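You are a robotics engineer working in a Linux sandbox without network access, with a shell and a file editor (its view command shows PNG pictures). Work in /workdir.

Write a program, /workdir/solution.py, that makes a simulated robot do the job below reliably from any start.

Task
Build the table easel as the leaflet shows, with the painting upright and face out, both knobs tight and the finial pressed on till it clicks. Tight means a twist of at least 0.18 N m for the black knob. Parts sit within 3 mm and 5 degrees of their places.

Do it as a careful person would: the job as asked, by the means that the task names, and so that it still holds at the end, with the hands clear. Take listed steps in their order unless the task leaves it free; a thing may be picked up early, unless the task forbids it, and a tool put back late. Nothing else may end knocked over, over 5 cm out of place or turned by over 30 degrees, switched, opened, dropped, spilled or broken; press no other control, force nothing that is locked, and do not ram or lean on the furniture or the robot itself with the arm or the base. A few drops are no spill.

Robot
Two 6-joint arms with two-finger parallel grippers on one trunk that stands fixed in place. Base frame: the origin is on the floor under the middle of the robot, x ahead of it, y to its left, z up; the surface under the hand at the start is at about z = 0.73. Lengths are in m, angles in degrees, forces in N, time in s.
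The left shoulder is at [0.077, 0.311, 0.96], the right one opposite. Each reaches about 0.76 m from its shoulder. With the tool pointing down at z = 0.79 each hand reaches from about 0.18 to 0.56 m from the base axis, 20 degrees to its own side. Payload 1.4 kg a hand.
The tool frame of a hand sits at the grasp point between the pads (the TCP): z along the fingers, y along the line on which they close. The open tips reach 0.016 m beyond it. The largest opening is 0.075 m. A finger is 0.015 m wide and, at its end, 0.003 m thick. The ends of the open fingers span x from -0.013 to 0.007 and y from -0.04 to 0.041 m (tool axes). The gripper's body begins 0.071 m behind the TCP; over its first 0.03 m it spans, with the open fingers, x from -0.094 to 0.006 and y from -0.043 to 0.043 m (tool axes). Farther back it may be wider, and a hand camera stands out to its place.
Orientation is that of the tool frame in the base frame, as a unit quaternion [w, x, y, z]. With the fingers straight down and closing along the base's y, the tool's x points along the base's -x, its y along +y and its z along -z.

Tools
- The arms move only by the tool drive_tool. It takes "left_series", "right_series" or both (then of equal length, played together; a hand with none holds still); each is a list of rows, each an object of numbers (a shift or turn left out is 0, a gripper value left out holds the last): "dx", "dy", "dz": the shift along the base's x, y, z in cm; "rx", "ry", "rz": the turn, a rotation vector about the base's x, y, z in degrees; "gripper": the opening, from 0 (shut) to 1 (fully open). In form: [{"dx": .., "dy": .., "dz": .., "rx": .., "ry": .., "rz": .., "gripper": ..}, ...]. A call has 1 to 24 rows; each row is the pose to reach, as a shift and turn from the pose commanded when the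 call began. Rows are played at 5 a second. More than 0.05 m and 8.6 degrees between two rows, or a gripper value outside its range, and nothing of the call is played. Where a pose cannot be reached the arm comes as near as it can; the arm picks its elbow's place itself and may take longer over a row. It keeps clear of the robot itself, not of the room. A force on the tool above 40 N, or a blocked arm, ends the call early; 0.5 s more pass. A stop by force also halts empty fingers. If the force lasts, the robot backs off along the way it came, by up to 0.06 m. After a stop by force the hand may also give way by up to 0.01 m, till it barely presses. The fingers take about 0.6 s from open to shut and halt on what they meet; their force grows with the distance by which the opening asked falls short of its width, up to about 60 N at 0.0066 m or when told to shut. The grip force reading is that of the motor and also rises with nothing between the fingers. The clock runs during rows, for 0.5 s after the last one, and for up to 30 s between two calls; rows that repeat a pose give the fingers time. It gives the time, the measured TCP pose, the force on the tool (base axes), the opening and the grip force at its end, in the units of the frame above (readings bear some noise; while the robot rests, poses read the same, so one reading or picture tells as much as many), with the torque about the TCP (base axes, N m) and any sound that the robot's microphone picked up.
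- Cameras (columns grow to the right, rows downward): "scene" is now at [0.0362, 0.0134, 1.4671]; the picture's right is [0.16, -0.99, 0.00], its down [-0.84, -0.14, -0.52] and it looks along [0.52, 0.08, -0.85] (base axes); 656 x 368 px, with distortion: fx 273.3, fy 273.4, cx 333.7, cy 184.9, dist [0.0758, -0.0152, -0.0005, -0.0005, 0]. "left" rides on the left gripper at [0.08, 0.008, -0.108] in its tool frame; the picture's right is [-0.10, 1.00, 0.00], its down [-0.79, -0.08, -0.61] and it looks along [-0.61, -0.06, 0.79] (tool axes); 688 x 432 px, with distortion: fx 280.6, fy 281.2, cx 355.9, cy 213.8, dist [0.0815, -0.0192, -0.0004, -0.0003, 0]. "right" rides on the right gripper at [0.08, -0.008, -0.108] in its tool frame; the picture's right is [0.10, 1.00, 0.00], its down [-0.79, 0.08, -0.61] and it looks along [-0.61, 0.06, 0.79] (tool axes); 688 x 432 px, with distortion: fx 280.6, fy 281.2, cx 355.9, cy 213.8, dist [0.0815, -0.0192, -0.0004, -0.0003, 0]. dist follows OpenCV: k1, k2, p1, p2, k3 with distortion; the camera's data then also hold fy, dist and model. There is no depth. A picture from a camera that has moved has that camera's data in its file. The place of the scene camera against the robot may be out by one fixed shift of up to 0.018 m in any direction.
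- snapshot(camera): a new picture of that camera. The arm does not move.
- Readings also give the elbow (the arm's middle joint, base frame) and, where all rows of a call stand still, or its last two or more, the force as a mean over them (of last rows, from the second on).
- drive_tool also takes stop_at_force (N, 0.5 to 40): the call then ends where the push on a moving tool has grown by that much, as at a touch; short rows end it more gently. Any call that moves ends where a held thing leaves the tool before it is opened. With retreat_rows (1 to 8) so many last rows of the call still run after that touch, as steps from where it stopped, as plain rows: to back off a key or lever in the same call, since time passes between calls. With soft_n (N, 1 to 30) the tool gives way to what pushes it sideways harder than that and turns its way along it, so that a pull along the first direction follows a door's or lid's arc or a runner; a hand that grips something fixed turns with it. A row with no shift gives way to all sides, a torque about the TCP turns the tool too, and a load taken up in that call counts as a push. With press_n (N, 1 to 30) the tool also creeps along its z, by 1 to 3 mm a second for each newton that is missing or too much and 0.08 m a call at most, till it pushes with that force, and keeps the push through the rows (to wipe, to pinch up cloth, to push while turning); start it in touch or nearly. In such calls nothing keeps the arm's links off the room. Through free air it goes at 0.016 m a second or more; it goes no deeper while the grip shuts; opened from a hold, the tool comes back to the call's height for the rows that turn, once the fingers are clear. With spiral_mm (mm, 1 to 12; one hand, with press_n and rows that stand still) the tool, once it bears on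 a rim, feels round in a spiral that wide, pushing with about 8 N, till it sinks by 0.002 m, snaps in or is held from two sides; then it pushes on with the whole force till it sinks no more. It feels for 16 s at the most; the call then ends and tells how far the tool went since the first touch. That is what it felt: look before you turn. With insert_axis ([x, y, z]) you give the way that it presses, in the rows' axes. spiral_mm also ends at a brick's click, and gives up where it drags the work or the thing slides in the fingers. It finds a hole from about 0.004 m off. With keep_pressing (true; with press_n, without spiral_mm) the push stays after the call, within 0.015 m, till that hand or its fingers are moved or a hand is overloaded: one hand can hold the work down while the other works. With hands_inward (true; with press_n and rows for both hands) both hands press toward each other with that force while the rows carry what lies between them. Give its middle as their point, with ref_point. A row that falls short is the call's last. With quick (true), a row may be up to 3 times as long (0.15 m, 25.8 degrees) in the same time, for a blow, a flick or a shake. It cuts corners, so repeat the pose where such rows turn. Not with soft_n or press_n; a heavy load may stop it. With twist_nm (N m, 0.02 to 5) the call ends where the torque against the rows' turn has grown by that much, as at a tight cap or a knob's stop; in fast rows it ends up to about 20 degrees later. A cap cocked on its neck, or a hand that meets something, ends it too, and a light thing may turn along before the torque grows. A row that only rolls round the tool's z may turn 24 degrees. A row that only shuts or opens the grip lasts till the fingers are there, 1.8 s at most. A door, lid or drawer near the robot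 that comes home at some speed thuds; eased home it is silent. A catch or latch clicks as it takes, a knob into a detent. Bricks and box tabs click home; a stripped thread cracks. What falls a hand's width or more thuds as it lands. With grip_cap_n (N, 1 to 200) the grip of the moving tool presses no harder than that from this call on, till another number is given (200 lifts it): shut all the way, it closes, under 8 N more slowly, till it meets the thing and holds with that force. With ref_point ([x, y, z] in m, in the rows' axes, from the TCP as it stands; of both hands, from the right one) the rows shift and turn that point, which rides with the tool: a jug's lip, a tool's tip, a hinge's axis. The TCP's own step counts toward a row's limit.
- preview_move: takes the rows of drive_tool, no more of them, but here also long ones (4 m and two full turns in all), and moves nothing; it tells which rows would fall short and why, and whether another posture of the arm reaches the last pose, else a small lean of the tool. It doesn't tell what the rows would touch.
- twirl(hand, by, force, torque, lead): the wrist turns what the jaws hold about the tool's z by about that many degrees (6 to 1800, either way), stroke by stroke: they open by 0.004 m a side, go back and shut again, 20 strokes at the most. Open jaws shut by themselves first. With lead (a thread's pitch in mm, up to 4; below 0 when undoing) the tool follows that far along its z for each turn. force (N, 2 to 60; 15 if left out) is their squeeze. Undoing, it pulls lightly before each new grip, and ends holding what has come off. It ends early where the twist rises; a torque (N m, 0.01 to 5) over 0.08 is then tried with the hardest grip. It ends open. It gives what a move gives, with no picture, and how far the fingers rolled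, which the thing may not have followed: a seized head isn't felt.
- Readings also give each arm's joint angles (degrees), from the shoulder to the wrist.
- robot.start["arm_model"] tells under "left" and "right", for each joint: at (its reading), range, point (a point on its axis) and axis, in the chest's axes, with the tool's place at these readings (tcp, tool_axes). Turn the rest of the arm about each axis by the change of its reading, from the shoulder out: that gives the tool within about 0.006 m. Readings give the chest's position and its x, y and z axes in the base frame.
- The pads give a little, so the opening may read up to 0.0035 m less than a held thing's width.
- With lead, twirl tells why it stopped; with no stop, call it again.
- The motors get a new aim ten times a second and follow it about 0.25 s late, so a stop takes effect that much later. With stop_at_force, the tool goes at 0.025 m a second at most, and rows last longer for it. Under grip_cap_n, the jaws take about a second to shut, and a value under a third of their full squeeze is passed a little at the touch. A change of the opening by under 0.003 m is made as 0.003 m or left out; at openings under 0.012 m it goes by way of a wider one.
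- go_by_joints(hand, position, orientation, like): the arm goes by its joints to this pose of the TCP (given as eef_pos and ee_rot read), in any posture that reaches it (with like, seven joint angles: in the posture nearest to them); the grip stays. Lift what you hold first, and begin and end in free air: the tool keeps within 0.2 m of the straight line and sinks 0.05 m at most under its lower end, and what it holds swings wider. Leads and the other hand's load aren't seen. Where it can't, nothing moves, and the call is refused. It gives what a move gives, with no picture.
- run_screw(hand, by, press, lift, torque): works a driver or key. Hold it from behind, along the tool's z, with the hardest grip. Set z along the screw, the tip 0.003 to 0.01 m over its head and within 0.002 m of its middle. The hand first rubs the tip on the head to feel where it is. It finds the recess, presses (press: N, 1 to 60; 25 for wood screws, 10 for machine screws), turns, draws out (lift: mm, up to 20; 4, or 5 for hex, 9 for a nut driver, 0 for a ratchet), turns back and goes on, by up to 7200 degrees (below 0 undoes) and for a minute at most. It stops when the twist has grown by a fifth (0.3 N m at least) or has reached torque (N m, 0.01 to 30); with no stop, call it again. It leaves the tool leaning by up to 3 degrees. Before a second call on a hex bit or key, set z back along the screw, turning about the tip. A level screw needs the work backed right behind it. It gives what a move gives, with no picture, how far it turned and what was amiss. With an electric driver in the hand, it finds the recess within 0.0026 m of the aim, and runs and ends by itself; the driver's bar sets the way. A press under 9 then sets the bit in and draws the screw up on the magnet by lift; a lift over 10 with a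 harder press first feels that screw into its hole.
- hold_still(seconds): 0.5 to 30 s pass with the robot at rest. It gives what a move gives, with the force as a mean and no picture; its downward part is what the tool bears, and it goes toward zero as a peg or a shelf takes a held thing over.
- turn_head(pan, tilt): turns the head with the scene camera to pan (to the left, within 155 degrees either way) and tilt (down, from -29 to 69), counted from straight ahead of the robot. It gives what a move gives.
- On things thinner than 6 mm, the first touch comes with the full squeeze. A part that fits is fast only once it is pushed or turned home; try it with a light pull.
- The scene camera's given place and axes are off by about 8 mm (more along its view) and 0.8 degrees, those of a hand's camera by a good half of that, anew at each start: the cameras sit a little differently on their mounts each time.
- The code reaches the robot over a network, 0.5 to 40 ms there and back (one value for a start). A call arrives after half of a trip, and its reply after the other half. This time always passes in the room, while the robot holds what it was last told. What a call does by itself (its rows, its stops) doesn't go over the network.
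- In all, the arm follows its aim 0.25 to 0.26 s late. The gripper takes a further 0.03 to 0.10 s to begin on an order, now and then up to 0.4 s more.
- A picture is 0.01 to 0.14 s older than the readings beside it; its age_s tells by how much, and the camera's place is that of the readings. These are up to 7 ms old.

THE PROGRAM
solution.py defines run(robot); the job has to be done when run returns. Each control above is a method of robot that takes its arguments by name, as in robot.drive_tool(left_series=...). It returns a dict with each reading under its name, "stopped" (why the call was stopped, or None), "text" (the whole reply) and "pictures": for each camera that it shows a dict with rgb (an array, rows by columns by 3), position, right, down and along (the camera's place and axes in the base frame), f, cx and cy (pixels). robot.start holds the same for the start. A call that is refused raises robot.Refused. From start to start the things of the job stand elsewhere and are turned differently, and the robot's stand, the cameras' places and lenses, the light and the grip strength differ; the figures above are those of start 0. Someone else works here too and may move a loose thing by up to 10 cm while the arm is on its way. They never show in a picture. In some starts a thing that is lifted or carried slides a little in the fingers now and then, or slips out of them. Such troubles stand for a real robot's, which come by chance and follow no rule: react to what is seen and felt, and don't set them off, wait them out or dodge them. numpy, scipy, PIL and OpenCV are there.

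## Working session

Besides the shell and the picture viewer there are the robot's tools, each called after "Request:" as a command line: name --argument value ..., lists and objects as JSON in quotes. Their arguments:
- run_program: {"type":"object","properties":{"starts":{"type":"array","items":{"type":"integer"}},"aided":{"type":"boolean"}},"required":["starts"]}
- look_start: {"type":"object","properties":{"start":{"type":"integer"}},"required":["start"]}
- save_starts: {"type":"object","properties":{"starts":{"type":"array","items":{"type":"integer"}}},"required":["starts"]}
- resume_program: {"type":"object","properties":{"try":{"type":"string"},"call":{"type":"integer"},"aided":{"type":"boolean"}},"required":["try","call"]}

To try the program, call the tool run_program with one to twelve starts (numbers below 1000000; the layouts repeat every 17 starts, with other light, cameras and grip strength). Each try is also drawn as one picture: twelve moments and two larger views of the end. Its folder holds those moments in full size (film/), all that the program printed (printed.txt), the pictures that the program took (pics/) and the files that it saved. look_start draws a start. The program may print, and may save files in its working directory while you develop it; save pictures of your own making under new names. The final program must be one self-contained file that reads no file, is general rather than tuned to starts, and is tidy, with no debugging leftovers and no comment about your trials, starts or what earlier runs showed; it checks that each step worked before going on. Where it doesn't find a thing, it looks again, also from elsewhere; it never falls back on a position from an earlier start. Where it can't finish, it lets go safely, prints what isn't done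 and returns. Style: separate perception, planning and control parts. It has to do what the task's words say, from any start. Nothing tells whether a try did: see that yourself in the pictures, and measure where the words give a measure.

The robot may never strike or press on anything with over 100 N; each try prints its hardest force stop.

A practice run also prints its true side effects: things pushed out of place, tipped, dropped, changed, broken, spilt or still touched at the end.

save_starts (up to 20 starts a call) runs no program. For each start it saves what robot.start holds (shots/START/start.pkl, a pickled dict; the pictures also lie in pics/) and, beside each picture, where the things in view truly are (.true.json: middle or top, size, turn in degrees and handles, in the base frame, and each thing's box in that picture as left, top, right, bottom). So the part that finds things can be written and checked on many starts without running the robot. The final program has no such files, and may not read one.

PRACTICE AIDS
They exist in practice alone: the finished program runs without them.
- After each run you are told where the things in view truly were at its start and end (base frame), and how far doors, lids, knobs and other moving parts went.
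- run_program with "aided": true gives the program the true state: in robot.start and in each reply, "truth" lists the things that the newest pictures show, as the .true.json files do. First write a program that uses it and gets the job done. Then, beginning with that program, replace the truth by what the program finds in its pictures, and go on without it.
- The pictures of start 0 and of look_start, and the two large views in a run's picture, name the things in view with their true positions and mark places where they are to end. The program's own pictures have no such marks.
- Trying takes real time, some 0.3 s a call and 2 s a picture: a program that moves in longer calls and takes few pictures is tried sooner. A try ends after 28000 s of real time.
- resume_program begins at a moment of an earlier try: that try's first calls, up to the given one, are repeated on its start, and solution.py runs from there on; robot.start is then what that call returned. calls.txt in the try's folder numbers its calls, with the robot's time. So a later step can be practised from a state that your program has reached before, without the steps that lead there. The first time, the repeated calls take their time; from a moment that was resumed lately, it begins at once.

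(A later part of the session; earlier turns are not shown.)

```bash
cd /workdir/dev && cat src/k_rig.py src/l_skills.py; cat fd2.py exp1.py devtail.py
```

```text
# ======================================================================
# Control, part 1: moving the soft arms, and keeping the belief up to date
# ======================================================================

STIFFNESS = np.array([80, 80, 80, 10, 10, 10.0])
FRICTION = np.array([0.3, 0.3, 0.45, 0.75, 0.75, 0.78]) * DEG
FRICTION_PER_NM = np.array([0, 0.125, 0.11, 0.3, 0.8, 0]) * DEG
DROOP = np.array([-0.05, 0.2, -0.3, 0.1, 0, -0.1]) * DEG
ROWS_PER_CALL = 24
ROW_SHIFT, ROW_TURN = 0.047, 8.2 * DEG


def eased(rows):
    """Fractions of a way that takes that many rows at full speed, with a soft start and stop."""
    k = np.arange(max(2, math.ceil(rows + 2.1)))
    speed = np.minimum(np.minimum(k + 0.6, k[::-1] + 0.4), 2.5)
    return np.cumsum(speed) / speed.sum()


def rows_between(tools, shift_per_row, turn_per_row):
    """How many rows each step along a series of poses takes."""
    steps = inverse(tools[:-1]) @ tools[1:]
    return np.maximum(np.linalg.norm(steps[:, :3, 3], axis=1) / shift_per_row,
                      Rotation.from_matrix(steps[:, :3, :3]).magnitude() / turn_per_row)


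def directions(start, postures):
    """For each posture of a series, which way (-1 to 1) each joint is going."""
    way, ways = np.zeros(6), []
    for step in np.diff(np.r_[[start], postures], axis=0):
        way = np.clip(way + step / (0.15 * DEG), -1, 1)
        ways.append(way)
    return np.array(ways)


class Rig:
    """Sends the robot's calls. Each command leads its joint by the friction, which is learnt on the way."""

    def __init__(self, robot, world):
        self.robot, self.world = robot, world
        self.trim = {hand: np.zeros((2, 6)) for hand in world.hands.values()}
        self.clicks = 0
        self.take_in(robot.start)
        for name, hand in world.hands.items():
            hand.lens = Lens(robot.start["pictures"][name])
        self.aim = {hand: hand.q for hand in world.hands.values()}
        self.adrift = set()

    def take_in(self, reply):
        for name, hand in self.world.hands.items():
            q = joints_for(name, from_quaternion(reply[f"{name}_ee_rot"], reply[f"{name}_eef_pos"]))
            moved = np.zeros(6) if hand.q is None else q - hand.q
            self.world.arm_moved(hand, q, np.clip(hand.came_from + moved / (0.12 * DEG), -1, 1))
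            hand.opening = reply[f"{name}_grip_width"]
        self.reply = reply
        self.clicks += bool(re.search("heard.*(snap|click)", reply["text"]))

    def lead(self, hand, postures, ways):
        torques = gravity_torques(hand.name, postures, hand.load)
        sag = (torques - gravity_torques(hand.name, postures)) / STIFFNESS
        up, down = self.trim[hand]
        return ways * (FRICTION + FRICTION_PER_NM * np.abs(torques) + (up - down) / 2) + DROOP + (up + down) / 2 - sag

    def send(self, hand, aims, opening=None, **options):
        """Plays a series of joint commands, in as many rows and calls as it takes."""
        aims = np.r_[[self.aim[hand]], aims]
        counts = rows_between(tool_at(hand.name, aims), ROW_SHIFT, ROW_TURN).astype(int) + 1
        aims = np.concatenate([np.linspace(a, b, n + 1)[1:] for a, b, n in zip(aims, aims[1:], counts)])
        for part in np.array_split(aims, math.ceil(len(aims) / ROWS_PER_CALL)):
            start, tools = tool_at(hand.name, self.aim[hand]), tool_at(hand.name, part)
            turns = Rotation.from_matrix(tools[:, :3, :3] @ start[:3, :3].T).as_rotvec(degrees=True)
            rows = [dict(zip(("dx", "dy", "dz", "rx", "ry", "rz"), row))
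                    for row in np.c_[(tools[:, :3, 3] - start[:3, 3]) * 100, turns].tolist()]
            if opening is not None:
                rows[0]["gripper"] = float(np.clip(opening / FULL_OPENING, 0, 1))
            self.aim[hand] = part[-1]
            self.play(hand, rows, **options)

    def play(self, hand, rows, **options):
        try:
            self.take_in(self.robot.drive_tool(**{f"{hand.name}_series": rows}, **options))
            stop, short = self.reply["stopped"], re.search("out of reach.*", self.reply["text"])
        except self.robot.Refused as refusal:
            stop, short = str(refusal), None
        if stop or short:
            note("  STOP", hand.name, stop, short and short[0][40:])  # DEV
        for arm in self.aim:
            if stop or (short and arm is hand):
                self.resync(arm)
        held = self.world.held_by(hand)
        if held and "left the tool" in (stop or ""):
            raise Slipped(held)
        if stop or (short and len(rows) > 1):
            raise Stopped(f"the {hand.name} arm was stopped: {stop or short[0]}")

    def follow(self, hand, postures, push=None, free=True, **options):
        """Goes through the postures; `push` is a force and a torque (tool axes) to bear on something meanwhile."""
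        if not np.all(np.isfinite(postures)):
            raise Setback(f"the {hand.name} arm cannot reach that far")
        if hand in self.adrift:
            self.resync(hand)
        play, start = hand.local[3], hand.q
        ways = directions(start + hand.came_from * play, postures)
        came_from = np.where(np.abs(ways) > 0.9, ways, hand.came_from)
        postures = postures - came_from * play
        postures, ways = np.r_[[start], postures, postures[-1:]], np.r_[0.7 * ways[1:2], ways, ways[-1:]]
        aims = postures + self.lead(hand, postures, ways)
        if push is not None:
            aims += np.outer(np.minimum(np.arange(len(aims)) / 3, 1), jacobian(hand.name, postures[-1]).T @ push / STIFFNESS)
        self.send(hand, aims, **options)
        moved = (np.abs(hand.q - start) > 0.25 * DEG) & (np.abs(ways[-1]) > 0.9)
        hand.came_from = np.where(moved, ways[-1], hand.came_from)
        miss = postures[-1] - hand.q
        TRACE.append(("move", hand.name, start, postures, aims, hand.q, free, self.reply))  # DEV
        if free and rows_between(tool_at(hand.name, np.array([postures[-1], hand.q])), 14 * MM, 3.5 * DEG)[0] > 1:
            self.resync(hand)
            raise Stopped(f"the {hand.name} arm did not get where it was sent")
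        if free:
            lesson = 0.35 * np.clip(miss, -0.7 * DEG, 0.7 * DEG) * np.array([ways[-1] > 0.9, ways[-1] < -0.9])
            self.trim[hand] = np.clip(self.trim[hand] + lesson, -0.8 * DEG, 0.8 * DEG)

    def travel(self, hand, path, opening=None):
        """Goes straight from posture to posture."""
        postures = []
        for a, b in zip(np.r_[[hand.q], path], path):
            fine = np.linspace(a, b, 21)
            rows = np.r_[0, np.cumsum(np.maximum(rows_between(tool_at(hand.name, fine), 0.04, 7 * DEG), np.abs(b - a).max() / (180 * DEG)))]
            postures += [a + t * (b - a) for t in np.interp(eased(rows[-1]) * rows[-1], rows, np.linspace(0, 1, 21))]
        self.follow(hand, np.array(postures), opening=opening)

    def line(self, hand, goal, speed=0.05, via=(), **options):
        """Takes the tool straight to a pose, maybe by way of others."""
        corners, tools = [hand.pose, *via, goal], []
        for a, b, rows in zip(corners, corners[1:], rows_between(np.array(corners), speed / 5, 4 * DEG)):
            tools += [blend(a, b, t) for t in eased(rows)]
        self.follow(hand, hand.joints_to_reach(np.array(tools)), **options)

    def resync(self, hand):
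        """Makes the present pose the commanded one, which is not known after a call that ended early."""
        T = tool_at(hand.name, hand.q)
        x, y, z, w = Rotation.from_matrix(T[:3, :3]).as_quat()
        self.aim[hand] = hand.q
        try:
            self.take_in(self.robot.go_by_joints(hand=hand.name, position=T[:3, 3].tolist(), orientation=[w, x, y, z],
                                                 like=list(self.reply[f"{hand.name}_joint angles"])))
            self.adrift.discard(hand)
        except self.robot.Refused as refusal:
            note("  NO RESYNC", refusal)  # DEV
            self.adrift.add(hand)

    def grip(self, hand, opening):
        self.send(hand, [self.aim[hand]], opening)

    def picture(self, name):
        return Picture(self.robot.snapshot(camera=name)["pictures"][name])

    def turn_head(self, pan, tilt):
        self.take_in(self.robot.turn_head(pan=pan, tilt=tilt))
# ======================================================================
# Control, part 2: looking, taking, passing and putting down
# ======================================================================

class Handling:
    def __init__(self, world, rig, planner):
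        self.world, self.rig, self.planner = world, rig, planner

    def go(self, hand, posture, opening=None):
        """Takes a hand to a posture; the other arm makes room if it has to."""
        other = self.world.other(hand)
        gap = self.planner.clearance(hand, posture, Space(arm_shapes(other.frames, other.opening)), table=False)
        path = self.planner.path(hand, posture) if gap > LEEWAY or self.world.held_by(other) else None
        if path is None and not self.world.held_by(other):
            self.park(other)
            path = self.planner.path(hand, posture)
        if path is None:
            raise Setback(f"the {hand.name} arm has no free way")
        self.rig.travel(hand, path, opening)
        self.shake(hand)

    def park(self, hand):
        """Takes a hand out of the way, after the other one if that blocks it."""
        for mover in (hand, self.world.other(hand), hand):
            if np.abs(hand.q - PARKED).max() < 5 * DEG:
                return
            path = self.planner.path(mover, PARKED)
            if path is not None:
                self.rig.travel(mover, path)
                self.shake(mover)

    def shake(self, hand, shift_mm=0.3, turn_deg=0.5):
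        """What a hand holds may have shifted a little in its fingers."""
        thing = self.world.held_by(hand)
        if thing:
            self.world.loosen(thing, thing.slipping(shift_mm, turn_deg))

    def close_on(self, hand, thing, tool, width):
        """Grips a part that lies between the fingers, which centre it and square it up."""
        off = step_between(hand.pose, thing.pose @ tool) * (1, 0, 1, 0, 1, 0)
        self.rig.grip(hand, max(0.0, width - thing.kind.squeeze))
        note("  grip", hand.opening, width, self.rig.reply[hand.name + "_finger_force"])  # DEV
        if not -4.5 * MM < hand.opening - width < 2.5 * MM:
            self.open_and_withdraw(hand, width + 5 * MM)
            raise Missing(thing)
        self.world.put(thing, hand.pose @ nudge(off) @ inverse(tool), np.zeros((6, 6)), hand, hand)
        self.shake(hand, 0.9, 1.6)
        thing.place, thing.width, thing.fast, hand.load = None, width, False, thing.kind.mass

    def stir(self, thing):
        """Whatever lies near a part that is taken or put down may shift a little."""
        for other in self.world.things:
            if other.known and other.parent is None and np.linalg.norm(other.middle - thing.middle) < other.shape.radius + thing.shape.radius:
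                self.world.loosen(other, 0.3 ** 2 * other.surprises)

    def look(self, hand, wanted=()):
        """Takes a picture with a hand's camera; tells whether all the wanted things are where they are believed to be."""
        view = View(self.world, self.rig.picture(hand.name), hand.camera)
        TRACE.append(("look", hand.name, dump(self.world), [self.world.things.index(t) for t in wanted], self.rig.robot.count))  # DEV
        before = [inverse(view.pose) @ t.pose for t in wanted]  # DEV
        if self.world.doubt(hand.camera, hand)[1, 1] > (0.4 * MM) ** 2:
            view.match_fingers()
        near = [thing for thing in self.world.things
                if thing.known and np.linalg.norm(thing.middle - view.pose[:3, 3]) < 0.4 + thing.shape.radius]
        found = view.check(near)
        note("  look", hand.name, "#%d" % self.rig.robot.count, len(found), "bad:", [t.kind.name for t in found if not found[t]], [(t.kind.name, found.get(t) and round(float(found[t]), 2), six(step_between(b, inverse(view.pose) @ t.pose))) for t, b in zip(wanted, before)])  # DEV
        return all(found.get(thing) for thing in wanted)

    def reach(self, hand, goal):
        """Takes the tool along its own axis to a pose; backs off and comes again if it lands too far off."""
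        aim = goal
        for tolerance in (1.5 * MM, 2 * MM, 2.5 * MM, math.inf):
            self.rig.line(hand, aim, 0.04)
            miss = step_between(goal, hand.pose)[:3]
            note("  reach", six(step_between(goal, hand.pose)))  # DEV
            if np.linalg.norm(miss * (1, 0.6, 1)) < tolerance:
                break
            aim = aim @ shift(*np.clip(-0.4 * miss, -MM, MM))
            self.rig.line(hand, goal @ shift(z=-16 * MM))

    def take(self, hand, thing, grasp):
        """Takes a part from where it rests, or from the other hand."""
        giver, tool, width = thing.holder, grasp.tool[0], grasp.width[0]
        self.go(hand, hand.joints_to_reach(thing.pose @ tool @ shift(z=-BACK_OFF)), width + TAKING_SLACK)
        for back in (BACK_OFF, 0.6 * BACK_OFF):
            if not giver:
                self.world.loosen(thing, on_a_level(thing.pose, 0.7, 0.5, 0.3, 0.5))
            if not self.look(hand, [thing]):
                raise Missing(thing)
            self.rig.line(hand, thing.pose @ tool @ shift(z=0.4 * BACK_OFF - back))
        self.reach(hand, thing.pose @ tool)
        held_before = thing.width
        self.close_on(hand, thing, tool, width)
        if giver:
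            self.open_and_withdraw(giver, held_before)
        else:
            self.stir(thing)
            self.rig.line(hand, shift(*resting(thing.pose, thing.kind).clear) @ hand.pose)
        self.look(hand, [thing])

    def open_and_withdraw(self, hand, width):
        self.rig.grip(hand, width + LEAVING_SLACK)
        hand.load = 0.0
        self.rig.line(hand, self.planner.way_out(hand, BACK_OFF))

    def pass_over(self, thing, route):
        giver = thing.holder
        self.go(giver, giver.joints_to_reach(route.pose @ inverse(thing.local)))
        self.look(giver, [thing])
        self.take(self.world.other(giver), thing, route.next_grasp)

    def put_down(self, thing, spot):
        hand = thing.holder
        self.go(hand, hand.joints_to_reach(shift(z=0.03) @ spot @ inverse(thing.local)))
        self.look(hand, [thing])
        self.rig.line(hand, shift(z=8 * MM) @ spot @ inverse(thing.local))
        self.rig.line(hand, shift(z=-2.5 * MM) @ spot @ inverse(thing.local), 0.02, free=False)
        off = step_between(pose(None, thing.middle), pose(None, thing.middle) @ pose(thing.pose[:3, :3] @ spot[:3, :3].T))
        x, y, _ = thing.middle - apply(spot, thing.shape.middle)
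        T = shift(x, y) @ spot @ turn(spot[2, :3] * off[5])
        note("  put down", six(step_between(T, thing.pose)))  # DEV
        self.stir(thing)
        self.world.put(thing, T, on_a_level(T, 2, 2, 0.5, 0.3))
        self.open_and_withdraw(hand, thing.width)
        if not self.look(hand, [thing]):
            raise Missing(thing)

    def bring(self, thing, goal):
        """Gets the part into a hand that can put it at the goal; gives the look-alike pose that it will have there."""
        for _ in range(7):
            _, route = self.planner.easiest([thing], goal)
            note(" route", thing.kind.name, "%.1f" % route.cost, route.hand.name, route.then, (route.grasp.tool[0, :3, 3] * 1e3).round(), route.grasp.tool[0, :3, 2].round(2), route.grasp.tool[0, :3, 1].round(2), route.pose[:3, 3].round(3))  # DEV
            if not thing.holder:
                self.park(self.world.other(route.hand))
                self.take(route.hand, thing, route.grasp)
            elif route.then == "other hand":
                self.pass_over(thing, route)
            elif route.then == "table":
                self.put_down(thing, route.pose)
            else:
                return route.pose
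        raise Setback(f"no way was found to hold the {thing.kind.name} right")
from fd1 import *
import lib
ORDER=("painting","ledge","mast","upright","rail","holder","knob","peg","finial","collar")
def compare(w,s):
    T=truth_things(s);o=[];b=next(t for t in T if t['name']=='easel base');off=w.one('base').middle-b['centre']
    for t in w.things:
        if t.kind.lies_flat: continue
        c=[x for x in T if NAMES.get(x['name'])==t.kind.name]
        if not t.known: o.append(t.kind.name+' MISSING');continue
        x=min(c,key=lambda x:np.linalg.norm(t.middle-x['centre']));d=(t.middle-x['centre']-off*(1,1,0))*1e3
        o.append('%s%s %.0f,%.0f,%.0f t%.0f/%d'%('!!' if np.linalg.norm(d)>5 else '',t.kind.name,*d,angle_between(t.pose[:3,2],Z)/DEG,x['tilt']))
    print('  ',(off*1e3).round(),'; '.join(o))
def survey(run,count=8):
    s=int(run.split('start')[1]);st=pickle.load(open(f'/workdir/shots/{s}/start.pkl','rb'));w,v=scene_world(st);F=Finder(w);F.keep(v,{})
    b=w.one('base');T=F.sightings(b.kind)[0].pose;w.put(b,T,on_a_level(T,20,2,0.3,0.05));F.find_boards(v)
    flat=[t for t in w.things if t.known];v.accept(v.settle(flat,np.zeros(len(w.cov)),(3,2,1.5,1)));F.shots=[];F.keep(v,v.match(flat))
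    L=looks(run);fs=files(run);ims=[];o=''
    for n in sorted(L)[:count]:
        for k,h in w.hands.items():
            q,cf,h.opening,_,_=L[n][2]['hands'][k];w.arm_moved(h,q,cf)
        h=w.hands[L[n][1]];v=View(w,load_picture(fs[n]),h.camera)
        if w.doubt(h.camera,h)[1,1]>(0.4*MM)**2: v.match_fingers()
        f=v.check([t for t in w.things if t.known and np.linalg.norm(t.middle-v.pose[:3,3])<0.4+t.shape.radius]);F.keep(v,f);ims.append(draw(v,marks=f,z=0.6))
        o+=' |'+' '.join('%s %.2f'%(t.kind.name[:2],m) for t,m in f.items())
    print(run,o);return w,F,ims,s
if __name__=='__main__':
  for run in sys.argv[1:]:
    w,F,ims,s=survey(run);t0=time.time()
    for n in ORDER:
        for t in w.all(n): F.find(t)
    compare(w,s);print('%.0f s'%(time.time()-t0));sheet(ims,'/tmp/lk.png',3,1.0)
NAMES={'easel base':'base','easel upright':'upright','easel mast':'mast','stop peg':'peg','easel ledge':'ledge','landscape painting':'painting','canvas holder':'holder','top rail':'rail','brass collar':'collar','black knob':'knob','walnut finial':'finial'}
def truth_pose(t):
    n=NAMES[t['name']];k=KINDS[n];R=turn_z(t['yaw']*DEG)
    if n in('upright','mast','peg'):R=R@turn_x(-90*DEG)
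    if n=='holder':R=R@turn_y(math.pi)
    if n=='finial':R=R@turn_x(-82*DEG)
    return shift(*t['centre'])@R@shift(*-k.shape.middle)
SITE=shift(0.37,0.05,TABLE_Z)@turn_z(200*DEG)
def setup(robot):
    robot=Proxy(robot);w=World();w.logged=True
    rig=Rig(robot,w);P=SitePlanner(w);H=Handling(w,rig,P)
    if RESUME: resume(rig);return robot,w,rig,P,H
    for k,h in w.hands.items(): h.lens=Lens(robot.start['pictures'][k])
    out=[(NAMES[t['name']],truth_pose(t)) for t in robot.truth if t['name'] in NAMES]
    out=[(n,T@turn_z(math.pi)@at_mm(0,16,0) if n=='holder' and False else T) for n,T in out]
    m=next(T for n,T in out if n=='mast');p=next(T for n,T in out if n=='painting')
    c=apply(m,(-0.0185,0,0.1195));out.append(('tray',shift(c[0],c[1],TABLE_Z)@turn_z(heading(m))))
    c=apply(p,(0,-0.1,0));out.append(('board',shift(c[0],c[1],TABLE_Z)@turn_z(heading(p)+math.pi/2)))
    for n,T in sorted(out,key=lambda p:p[0] not in('tray','board')):
        if n=='holder': T=shift(*apply(T,KINDS[n].shape.middle))@pose(T[:3,:3])@turn_z(HFLIP)@shift(*-KINDS[n].shape.middle)
        t=next(t for t in w.all(n) if not t.known);w.put(t,T,on_a_level(T,1.5,1 if n!='finial' else 40,0.5,0.3 if KINDS[n].lies_flat else 3),w.one('board') if n in('peg','painting','holder') else None)
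    for k,h in w.hands.items():
        for focus in ([(0.5,0.4,0.74),(0.5,0.15,0.74)] if k=='left' else [(0.5,-0.3,0.74),(0.5,-0.1,0.74)]):
            for q in P.outlooks(h,np.array(focus),P.space(arm=w.other(h)),(0.25,0.3),4)[::3]:
                H.go(h,q);H.look(h)
                for x in robot.truth:
                    t=next((t for t in w.all(NAMES.get(x['name'])) if not t.known),None)
                    if t and all(np.linalg.norm(o.middle-x['centre'])>0.015 for o in w.all(t.kind.name) if o.known): w.put(t,truth_pose(x),on_a_level(truth_pose(x),2,1,1,3));note('added',x)
        H.park(h);note(h.local/DEG)
    checkpoint(rig,'surveyed')
    return robot,w,rig,P,H
HFLIP=math.pi;SITES=[]
def try_step(w,rig,P,H,st):
    note('STEP',st.name)
    for h in list(rig.adrift):
        if not w.held_by(h): H.park(h);q0=h.q.copy();rig.resync(h);note('resync',(h.q-q0)/DEG)
    ts=[x for x in w.all(st.kind.name) if x.holder] or [t for t in w.all(st.kind.name) if not t.place]
    if not st.hosts:
        if not SITES: SITES.append(P.site())
        t=ts[0];H.put_down(t,H.bring(t,resting(SITES[0],st.kind)));t.place=st
    else:
        goal=goal_of(st,w.one('base').pose@EASEL);t=P.easiest(ts,goal)[0];T=H.bring(t,goal);w.relabel(t,inverse(T)@goal.pose)
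        t.width;checkpoint(rig,'holding '+st.name) ;FITTINGS.get(st.kind.name,Fitting)(H,st,t).run()
        if st.kind.name=='knob': checkpoint(rig,'threaded');Tightening(H,st,t).run()
    truth_report(rig.robot,w,st.kind.name);checkpoint(rig,st.name)

def refind(w,rig,H,t):
    last=t.middle;h=t.holder
    if h:
        w.put(t,t.pose,spread(5,5));h.load=0;w.forget(t);rig.grip(h,0.04)
    for h in w.hands.values():
        if not w.held_by(h): H.park(h)
    c=[]
    for cam in ('scene','left','right'):
        rig.picture(cam);c+=[x for x in rig.robot.truth if NAMES.get(x['name'])==t.kind.name]
    others=[o for o in w.all(t.kind.name) if o is not t and o.known]
    c=[x for x in c if all(np.linalg.norm(o.middle-x['centre'])>0.012 for o in others)]
    x=min(c,key=lambda x:np.linalg.norm(last-x['centre']));note('REFOUND',x)
    T=truth_pose(x)
    if t.kind.name=='holder': T=shift(*apply(T,t.shape.middle))@pose(T[:3,:3])@turn_z(HFLIP)@shift(*-t.shape.middle)
    w.put(t,T,on_a_level(T,2,2,1,1))
def do_step(w,rig,P,H,st):
    for k in range(3):
        try: return try_step(w,rig,P,H,st)
        except Missing as e: note('MISSING',e);refind(w,rig,H,e.thing)
    raise Setback('gave up')
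def truth_report(robot,w,only=''):
    T={}
    for t in TRACE:
        if t[0]=='truth':
            for x in t[2]: T.setdefault(x['name'],[]).append((t[1],x))
    b=T['easel base'][-1][1];B=shift(b['centre'][0],b['centre'][1],TABLE_Z)@turn_z(b['yaw']*DEG)@EASEL
    for x in robot.truth:
        p=apply(inverse(B),x['centre'])*1e3
        if abs(p[0])<100 and abs(p[1])<50 and 'base' not in x['name'] and only in x['name']: note('  truth',x['name'],p.round(1),x.get('yaw'),x.get('tilt'))
import pickle, base64, zlib, time, traceback
np.set_printoptions(precision=2, suppress=True, linewidth=200)
TRACE = []
CLOCK = [0.0]
def note(*a): print("%6.1f" % CLOCK[0], *a, flush=True)
def six(d): return "[%.1f %.1f %.1f|%.1f %.1f %.1f]" % (*(d[:3] * 1e3), *(d[3:] / DEG))
def dump(w):
    idx = lambda n: None if n is None else w.nodes.index(n)
    return dict(cov=w.cov.copy(), local=[None if n.local is None else n.local.copy() for n in w.nodes], parent=[idx(getattr(n, "parent", None)) for n in w.nodes],
                things=[(None if t.place is None else STEPS.index(t.place), t.width) for t in w.things],
                hands={k: (h.q, h.came_from, h.opening, h.load, dict(h.lens.__dict__)) for k, h in w.hands.items()},
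                fast=[t.fast for t in w.things], clutter=getattr(getattr(w, "clutter", None), "heights", None))
def load(w, d):
    n = len(d["cov"]); w.cov = np.zeros_like(w.cov); w.cov[:n, :n] = d["cov"]
    for n, l, p in zip(w.nodes, d["local"], d["parent"]):
        n.local = l
        if not isinstance(n, Hand): n.parent = None if p is None else w.nodes[p]
    for t, (p, wd) in zip(w.things, d["things"]): t.place, t.width = None if p is None else STEPS[p], wd
    for k, h in w.hands.items():
        h.q, h.came_from, h.opening, h.load, L = d["hands"][k]; h.lens = Lens.__new__(Lens); h.lens.__dict__.update(L)
    for t, f in zip(w.things, d.get("fast", ())): t.fast = f
    if d.get("clutter") is not None: w.clutter = Clutter(d["clutter"])
    return w
class Proxy:
    def __init__(s, r): s._r = r; s.start = r.start; s.Refused = r.Refused; s.count = 0; s.truth = r.start.get("truth")
    def __getattr__(s, k):
        def f(*a, **kw):
            r = getattr(s._r, k)(*a, **kw); s.count += 1; CLOCK[0] = r.get("clock", CLOCK[0])
            if r.get("truth"): s.truth = r["truth"]; TRACE.append(("truth", s.count, r["truth"]))
            snd = [l for l in r.get("text", "").split("\n") if "sound" in l.lower() or "heard" in l.lower() or "click" in l.lower() or "thud" in l.lower()]
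            if snd: note("  SOUND", snd)
            return r
        return f
def checkpoint(rig, tag, **more):
    pickle.dump(dict(world=dump(rig.world), aim={h.name: a for h, a in rig.aim.items()}, trim={h.name: a for h, a in rig.trim.items()}, count=rig.robot.count, **more), open("cp%04d.pkl" % rig.robot.count, "wb"))
    note("CHECKPOINT", rig.robot.count, tag)
def resume(rig):
    d = pickle.loads(zlib.decompress(base64.b64decode(RESUME))); load(rig.world, d["world"]); rig.robot.count = d["count"]
    for k, h in rig.world.hands.items(): rig.aim[h], rig.trim[h] = d["aim"][k], d["trim"][k]
    return d
def save_trace():
    for t in TRACE:
        if t[0] == "look": t[2]["cov"] = t[2]["cov"].astype(np.float64)
        if t[0] == "move": t[7].pop("pictures", None); t[7].pop("truth", None)
    pickle.dump(TRACE, open("trace.pkl", "wb"))
DEPTH = [0]
def _logged(name, describe):
    plain = getattr(World, name)
    def f(w, *a, **k):
        if not DEPTH[0] and getattr(w, "logged", False) and a[0] is not w.lens and "match_loosely" not in [x.name for x in traceback.extract_stack(limit=3)]: TRACE.append(("op", name, w.nodes.index(a[0])) + describe(w, *a, **k))
        DEPTH[0] += 1
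        try: return plain(w, *a, **k)
        finally: DEPTH[0] -= 1
    setattr(World, name, f)
_ix = lambda w, n: None if n is None else w.nodes.index(n)
_logged("put", lambda w, n, T, c, parent=None, tied_to=None: (T if T is None or tied_to is None else inverse(tied_to.pose) @ T, c, _ix(w, parent), _ix(w, tied_to)))
_logged("loosen", lambda w, n, c: (c,))
_logged("relabel", lambda w, n, m: (m,))
_logged("arm_moved", lambda w, n, q, c: (q, c))
```

```bash
cd /workdir/dev && cat src/m_fitting.py
```

```text
# ======================================================================
# Control, part 3: fitting a held part into its place
# ======================================================================

HOVER = 6 * MM


class Fitting:
    """One step of the leaflet, from the moment at which a hand holds the part the right way."""

    tap = 0.0

    def __init__(self, handling, step, thing, hand=None):
        self.handling, self.world, self.rig, self.planner = handling, handling.world, handling.rig, handling.planner
        self.step, self.thing, self.hand = step, thing, hand or thing.holder
        self.watcher = self.world.other(self.hand)
        self.base = self.world.one("base")
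        self.hosts = [self.world.at(host) for host in step.hosts]
        self.marks = step.tips

    @property
    def grasp(self):
        return inverse(self.thing.local)

    def part_at(self, height):
        """Where the part belongs at that height over its place, as its hosts now stand."""
        poses = np.array([host.pose @ inverse(host.place.place) @ self.step.lifted(height) for host in self.hosts])
        if len(poses) == 1:
            return poses[0]
        ends = transform_each(poses, self.step.tips)
        return frame(poses[:, :3, 2].sum(0), ends[1] - ends[0], ends.mean(0)) @ shift(*-self.step.tips.mean(0))

    def tool_at(self, height, spin=0.0):
        return self.part_at(height) @ turn_z(spin) @ self.grasp

    @property
    def out(self):
        return unit(self.part_at(1.0)[:3, 3] - self.part_at(0.0)[:3, 3])

    @property
    def height(self):
        return np.max((apply(self.thing.pose, self.step.tips) - apply(self.part_at(0), self.step.tips)) @ self.out)

    @property
    def offsets(self):
        """How far each mark on the part is beside its way."""
        off = apply(self.thing.pose, self.marks) - apply(self.part_at(self.height), self.marks)
        return off - np.outer(off @ self.out, self.out)

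    def report(self, tag):  # DEV
        R = self.world.at(STEPS[0]).pose[:3, :3] @ EASEL[:3, :3]  # DEV
        note("  %s height %.1f off" % (tag, self.height * 1e3), (self.offsets @ R * 1e3).round(1).tolist(), "rot", (R.T @ self.thing.pose[:3, :3] @ step_between(self.part_at(0), self.thing.pose)[3:] / DEG).round(1), "sd %.2f" % (self.doubt_measure()(self.world.cov) * 1e3), "F", self.rig.reply[self.hand.name + "_wrist_force"], "base", (self.base.pose[:2, 3] * 1e3).round(), round(heading(self.base.pose) / DEG))  # DEV

    def doubt_measure(self):
        """A function that tells from a covariance how well the marks are known against the hosts."""
        slopes = np.concatenate([
            self.world.slope(self.thing, host, frame(self.out, (0.6, 0.7, 0.4), mark))[:3] * [[1], [1], [0.5]]
            for host, mark in zip(itertools.cycle(self.hosts), apply(self.thing.pose, self.marks))])
        return lambda covariance: math.sqrt(np.trace(slopes @ covariance @ slopes.T) / len(self.marks))

    def glance(self):
        """Looks with each camera that can tell something from where it is."""
        nodes, doubt = [self.thing] + self.hosts, self.doubt_measure()
        for hand in (self.hand, self.watcher):
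            if doubt(View(self.world, hand.lens, hand.camera).promise(nodes)) < 0.85 * doubt(self.world.cov):
                self.handling.look(hand, nodes)
        self.report("seen")  # DEV

    def sweep(self):
        """Some poses that the working hand goes through."""
        return [self.tool_at(0) @ shift(z=-BACK_OFF), self.tool_at(0), self.tool_at(self.step.travel / 2)]

    def inspect(self, enough):
        """Takes the other hand round till its pictures show the part well enough against its hosts."""
        nodes, doubt = [self.thing] + self.hosts, self.doubt_measure()
        sweep = [pair for frames in self.hand.frames_for(np.array(self.sweep())) if np.all(np.isfinite(frames))
                 for pair in arm_shapes(frames, self.hand.opening)]
        for _ in range(3):
            if doubt(self.world.cov) < enough:
                break
            focus = apply(self.thing.pose, self.marks).mean(0)
            posture, left = self.planner.best_outlook(self.watcher, nodes, focus, doubt, self.planner.space(arm=self.hand, more=sweep))
            note("  outlook %.2f -> %.2f" % (doubt(self.world.cov) * 1e3, left * 1e3))  # DEV
            if left > doubt(self.world.cov) or posture is self.watcher.q:
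                break
            self.handling.go(self.watcher, posture)
            self.handling.look(self.watcher, nodes)
            self.report("seen")  # DEV

    def push_of(self, force):
        """The force and torque at the tool that push the part along its way."""
        along = -self.hand.pose[:3, :3].T @ self.out * force
        return np.r_[along, np.cross(apply(inverse(self.grasp), self.step.tips).mean(0), along)]

    def move(self, height, speed=0.025, force=0.0, free=False):
        """Leads the part along its way. A slanted wrist gives way to one side under a push, unless it is told the force."""
        astray = not free and np.linalg.norm(self.offsets, axis=1).max() > 1.5 * MM and self.height < self.step.travel
        self.rig.line(self.hand, self.tool_at(height), speed, [self.tool_at(self.height + 0.5 * MM)] * int(astray),
                      push=self.push_of(force), free=free)
        self.report("move to %.1f:" % (height * 1e3))  # DEV

    def review(self, enough=math.inf):
        """Looks again after a touch: the part may sit otherwise in the fingers, and the base may have shifted."""
        self.handling.shake(self.hand, 0.45, 0.7)
        self.world.loosen(self.base, on_a_level(self.base.pose, 0.3, 0.2))
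        self.glance()
        self.inspect(enough)

    def approach(self):
        travel = self.step.travel
        self.handling.go(self.hand, self.hand.joints_to_reach(self.tool_at(travel + STAND_OFF)))
        self.move(travel + 2 * HOVER, free=True)
        self.glance()
        self.inspect(0.45 * MM)

    def enter(self, depth):
        """Taps till the part goes in."""
        travel = self.step.travel
        for _ in range(10):
            self.move(travel + HOVER, free=True)
            for deeper in (0, 5 * MM, 10 * MM):
                self.move(travel - depth - deeper, force=self.tap)
                self.review()
                if self.height < travel - 0.6 * depth:
                    return
                self.inspect(0.6 * MM)
                if self.height > travel - 0.8 * MM or np.abs(self.offsets).max() > 2.5 * MM:
                    break
            self.move(travel + 2 * HOVER, free=True)
        raise Setback(f"the {self.step.name} does not go in")

    def work_in(self, force):
        """Rocks a part that binds about its tips, pushing it on a little; then eases off."""
        start = self.height
        pivot = frame(self.step.out, (0.6, 0.7, 0.4), apply(self.step.lifted(0), self.step.tips).mean(0))
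        pivot = inverse(self.step.lifted(0)) @ pivot
        lean = min(2.5 * DEG, 2.5 * MM / np.linalg.norm(self.grasp[:3, 3] - pivot[:3, 3]))
        tools = [self.part_at(start - 3 * MM * t) @ pivot @ turn(lean * math.sin(math.pi * t) * (X * math.cos(a) + Y * math.sin(a)))
                 @ inverse(pivot) @ self.grasp for t, a in zip(np.linspace(0, 1, 20), np.arange(20) * 50 * DEG)]
        self.rig.follow(self.hand, self.hand.joints_to_reach(np.array(tools)), self.push_of(force), free=False)
        self.report("worked %d" % force)  # DEV
        self.move(self.height)

    def slide_home(self):
        self.move(-2 * MM, 0.05)
        for force in (3, 5, 5, 8, 8, 12, 12, 16, 16, 0):
            self.review(1.0 * MM)
            if self.height < 1.2 * MM:
                return
            before = self.height
            self.work_in(force)
            if before - self.height > 2 * MM and self.height > 3 * MM:
                self.move(-2 * MM, 0.03)
        raise Setback(f"the {self.step.name} does not go home")

    def leave_at(self, height, covariance):
        """From now on the part counts as a piece of the easel."""
        T = self.part_at(height) @ inverse(self.step.lifted(0)) @ self.step.place
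        self.world.put(self.thing, T, covariance, self.base, self.base)
        self.thing.place = self.step

    def let_go(self, height=0.0):
        self.leave_at(height, spread(1.5, 0.7))
        self.handling.open_and_withdraw(self.hand, self.thing.width)
        for hand in (self.hand, self.watcher):
            self.handling.look(hand, [self.thing])
        note("  placed", six(step_between(self.base.pose @ EASEL @ self.step.place, self.thing.pose)))  # DEV

    def run(self):
        self.approach()
        self.enter(min(7 * MM, self.step.travel))
        self.slide_home()
        self.let_go()


class Pegging(Fitting):
    """A peg has no stop, so it is slid to its depth by eye. It pivots between the pads easily, and then it binds."""

    tap = 0.5

    def __init__(self, *arguments):
        super().__init__(*arguments)
        self.marks = np.r_[self.step.tips, -0.7 * self.step.tips]

    def regrip(self):
        """Lets the peg find its own line in the hole, and takes it anew."""
        grasp = self.grasp
        self.leave_at(self.height, spread((0.8, 0.8, 1.0), 2.5))
        self.rig.grip(self.hand, self.thing.width + LEAVING_SLACK)
        self.glance()
        self.inspect(0.7 * MM)
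        self.rig.line(self.hand, self.part_at(self.height) @ grasp, 0.02, free=False)
        self.handling.close_on(self.hand, self.thing, grasp, self.thing.width)
        self.report("regripped")  # DEV

    def slide_home(self):
        stalls = 0
        for _ in range(14):
            before = self.height
            way = np.clip(-before, -10 * MM, 4 * MM)
            self.move(before + way, 0.015, force=-np.clip(way / (6 * MM), -1.0, 1.0))
            self.review(0.8 * MM)
            if abs(self.height) < 1.0 * MM:
                return
            stalls = stalls + 1 if (self.height - before) / way < 0.35 else 0
            if stalls >= 2 and self.height < self.step.travel - 7 * MM:
                self.regrip()
                stalls = 0
        raise Setback(f"the {self.step.name} does not come to its depth")


class Pressing(Fitting):
    """The finial is pushed on till it clicks."""

    def run(self):
        clicks = self.rig.clicks
        self.approach()
        self.enter(4 * MM)
        for force in (3, 3, 8, 14, 19, 23, 27, 31, 35):
            height = self.height
            self.move(max(height - 5 * MM, -MM), 0.003, force)
            self.move(min(height, max(self.height, 0.0)))
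            self.review()
            truth_report(self.rig.robot, self.world, "finial")  # DEV
            if self.rig.clicks > clicks:
                self.let_go()
                self.thing.fast = True
                return
        raise Setback("the finial does not click")


# ======================================================================
# Control, part 4: screwing the knobs on
# ======================================================================

THREAD_PITCH = 1.0 * MM
SPIN_STEP = 7.5 * DEG


class Turning(Fitting):
    """Strokes about a stud's axis, along which the tool need not lie."""

    def spins(self):
        """The longest clockwise series of spins that the arm can go through."""
        spins = -np.arange(96) * SPIN_STEP
        postures = self.hand.joints_to_reach(np.array([self.tool_at(self.step.travel / 2, spin) for spin in spins]))
        good = joint_room(postures) > 7 * DEG
        balls = arm_balls(self.hand.frames_at(postures[good]), hand_balls(self.thing.width + TAKING_SLACK))
        good[good] = self.planner.space(without=self.thing).clearance(balls) > 3 * MM
        runs = [list(run) for is_good, run in itertools.groupby(range(len(spins)), good.item) if is_good]
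        if max(map(len, runs), default=0) < 5:
            raise Setback(f"the {self.hand.name} hand has no room to turn the {self.step.name}")
        return spins[max(runs, key=len)[:26]]

    def sweep(self):
        return [self.tool_at(self.step.travel / 2, spin) for spin in self.spins()[::-3]] + super().sweep()

    def stroke(self, start, end, height, per_row=SPIN_STEP, **options):
        tools = [self.tool_at(height, start + t * (end - start)) for t in eased(abs(end - start) / per_row)]
        self.rig.follow(self.hand, self.hand.joints_to_reach(np.array(tools)), free=False, **options)
        note("  stroke %d" % ((end - start) / DEG), six(step_between(self.part_at(height) @ turn_z(end), self.hand.pose @ inverse(self.grasp))), "T %.2f" % self.torque, self.hand.opening)  # DEV

    @property
    def torque(self):
        """How hard the knob holds against the hand, with the arm's own friction."""
        return np.dot(self.rig.reply[f"{self.hand.name}_torque"], self.out)


class Threading(Turning):
    """Sets a knob on its stud and gives it a first stroke, so that it stays there."""

    def run(self):
        self.world.relabel(self.thing, turn_z(-self.spins()[0]))
        self.approach()
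        travel, end = self.step.travel, self.spins()[-1] - self.spins()[0]
        for _ in range(6):
            self.move(travel + HOVER, free=True)
            self.move(travel - 4 * MM, force=0.5)
            self.review(0.5 * MM)
            if np.abs(self.offsets).max() < 2.5 * MM:
                self.stroke(0, end, travel - 3.5 * MM, 6 * DEG, push=self.push_of(1.0))
                self.review(0.5 * MM)
                if self.height < travel - 1.1 * MM and np.abs(self.offsets).max() < 1.5 * MM:
                    return self.let_go(self.height)
                self.stroke(end, 0, travel - 2 * MM)
            self.move(travel + 2 * HOVER, free=True)
        raise Setback(f"the {self.step.name} does not take the thread")


class Tightening(Turning):
    """Turns a knob that sits on its stud till it is tight."""

    def __init__(self, handling, step, thing):
        hand, self.chosen = handling.planner.best_turner(thing)
        super().__init__(handling, step, thing, hand)

    @property
    def grasp(self):
        return self.chosen

    @property
    def spin(self):
        return heading(inverse(self.part_at(0)) @ self.hand.pose @ inverse(self.grasp))

    def turn_on(self, start, end, per_row):
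        """One stroke with the knob gripped; tells whether it met with resistance."""
        try:
            self.stroke(start, end, self.height - 0.5 * MM, per_row, opening=0.0, twist_nm=0.3)
        except Stopped as stop:
            note("  ", stop, "T %.2f" % self.torque, self.rig.reply["text"][:200])  # DEV
            return True
        if abs(self.hand.opening - self.thing.width) > 4 * MM:
            raise Setback(f"the fingers slid off the {self.step.name}")
        self.thing.local = self.thing.local @ shift(z=THREAD_PITCH * (end - start) / (2 * math.pi))
        self.world.loosen(self.thing, spread((0.2, 0.2, 0.15), 0.2))
        return self.torque > 0.45

    def is_tight(self):
        """Turns on a little, slowly: the knob must hold against that far harder than the arm's friction does."""
        torques = []
        for _ in range(3):
            self.stroke(self.spin, self.spin - 4 * DEG, self.height, 1.5 * DEG)
            torques.append(self.torque)
            if max(torques) > 0.48:
                return True
        return False

    def run(self):
        spins, open_wide = self.spins(), self.thing.width + TAKING_SLACK
        entries = np.array([self.tool_at(self.height, spin) @ shift(z=-BACK_OFF) for spin in spins])
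        entry = np.argmax(joint_room(self.hand.rough_joints(entries)))
        note("spins", spins[[0, -1]] / DEG, self.hand.name, "tilt", angle_between(self.grasp[:3, 2], -Z) / DEG, self.grasp[:3, 3] * 1e3)  # DEV
        self.handling.park(self.watcher)
        self.handling.go(self.hand, self.hand.joints_to_reach(entries[entry]), open_wide)
        self.glance()
        self.rig.line(self.hand, self.tool_at(self.height, spins[entry]))
        for count in range(int(8 * 2 * math.pi / (spins[0] - spins[-1]))):
            self.stroke(spins.mean() + wrap(self.spin - spins.mean()), spins[0], self.height, opening=open_wide)
            if count % 3 == 0:
                self.review()
                truth_report(self.rig.robot, self.world, "knob")  # DEV
            if self.turn_on(spins[0], spins[-1], SPIN_STEP if self.height > 1.2 * MM else 4.5 * DEG) and self.is_tight():
                self.handling.open_and_withdraw(self.hand, self.thing.width + 5 * MM)
                self.world.loosen(self.base, self.base.surprises)
                self.review()
                self.thing.fast = True
                return
        raise Setback(f"the {self.step.name} does not come tight")


FITTINGS = {"peg": Pegging, "knob": Threading, "finial": Pressing}
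```

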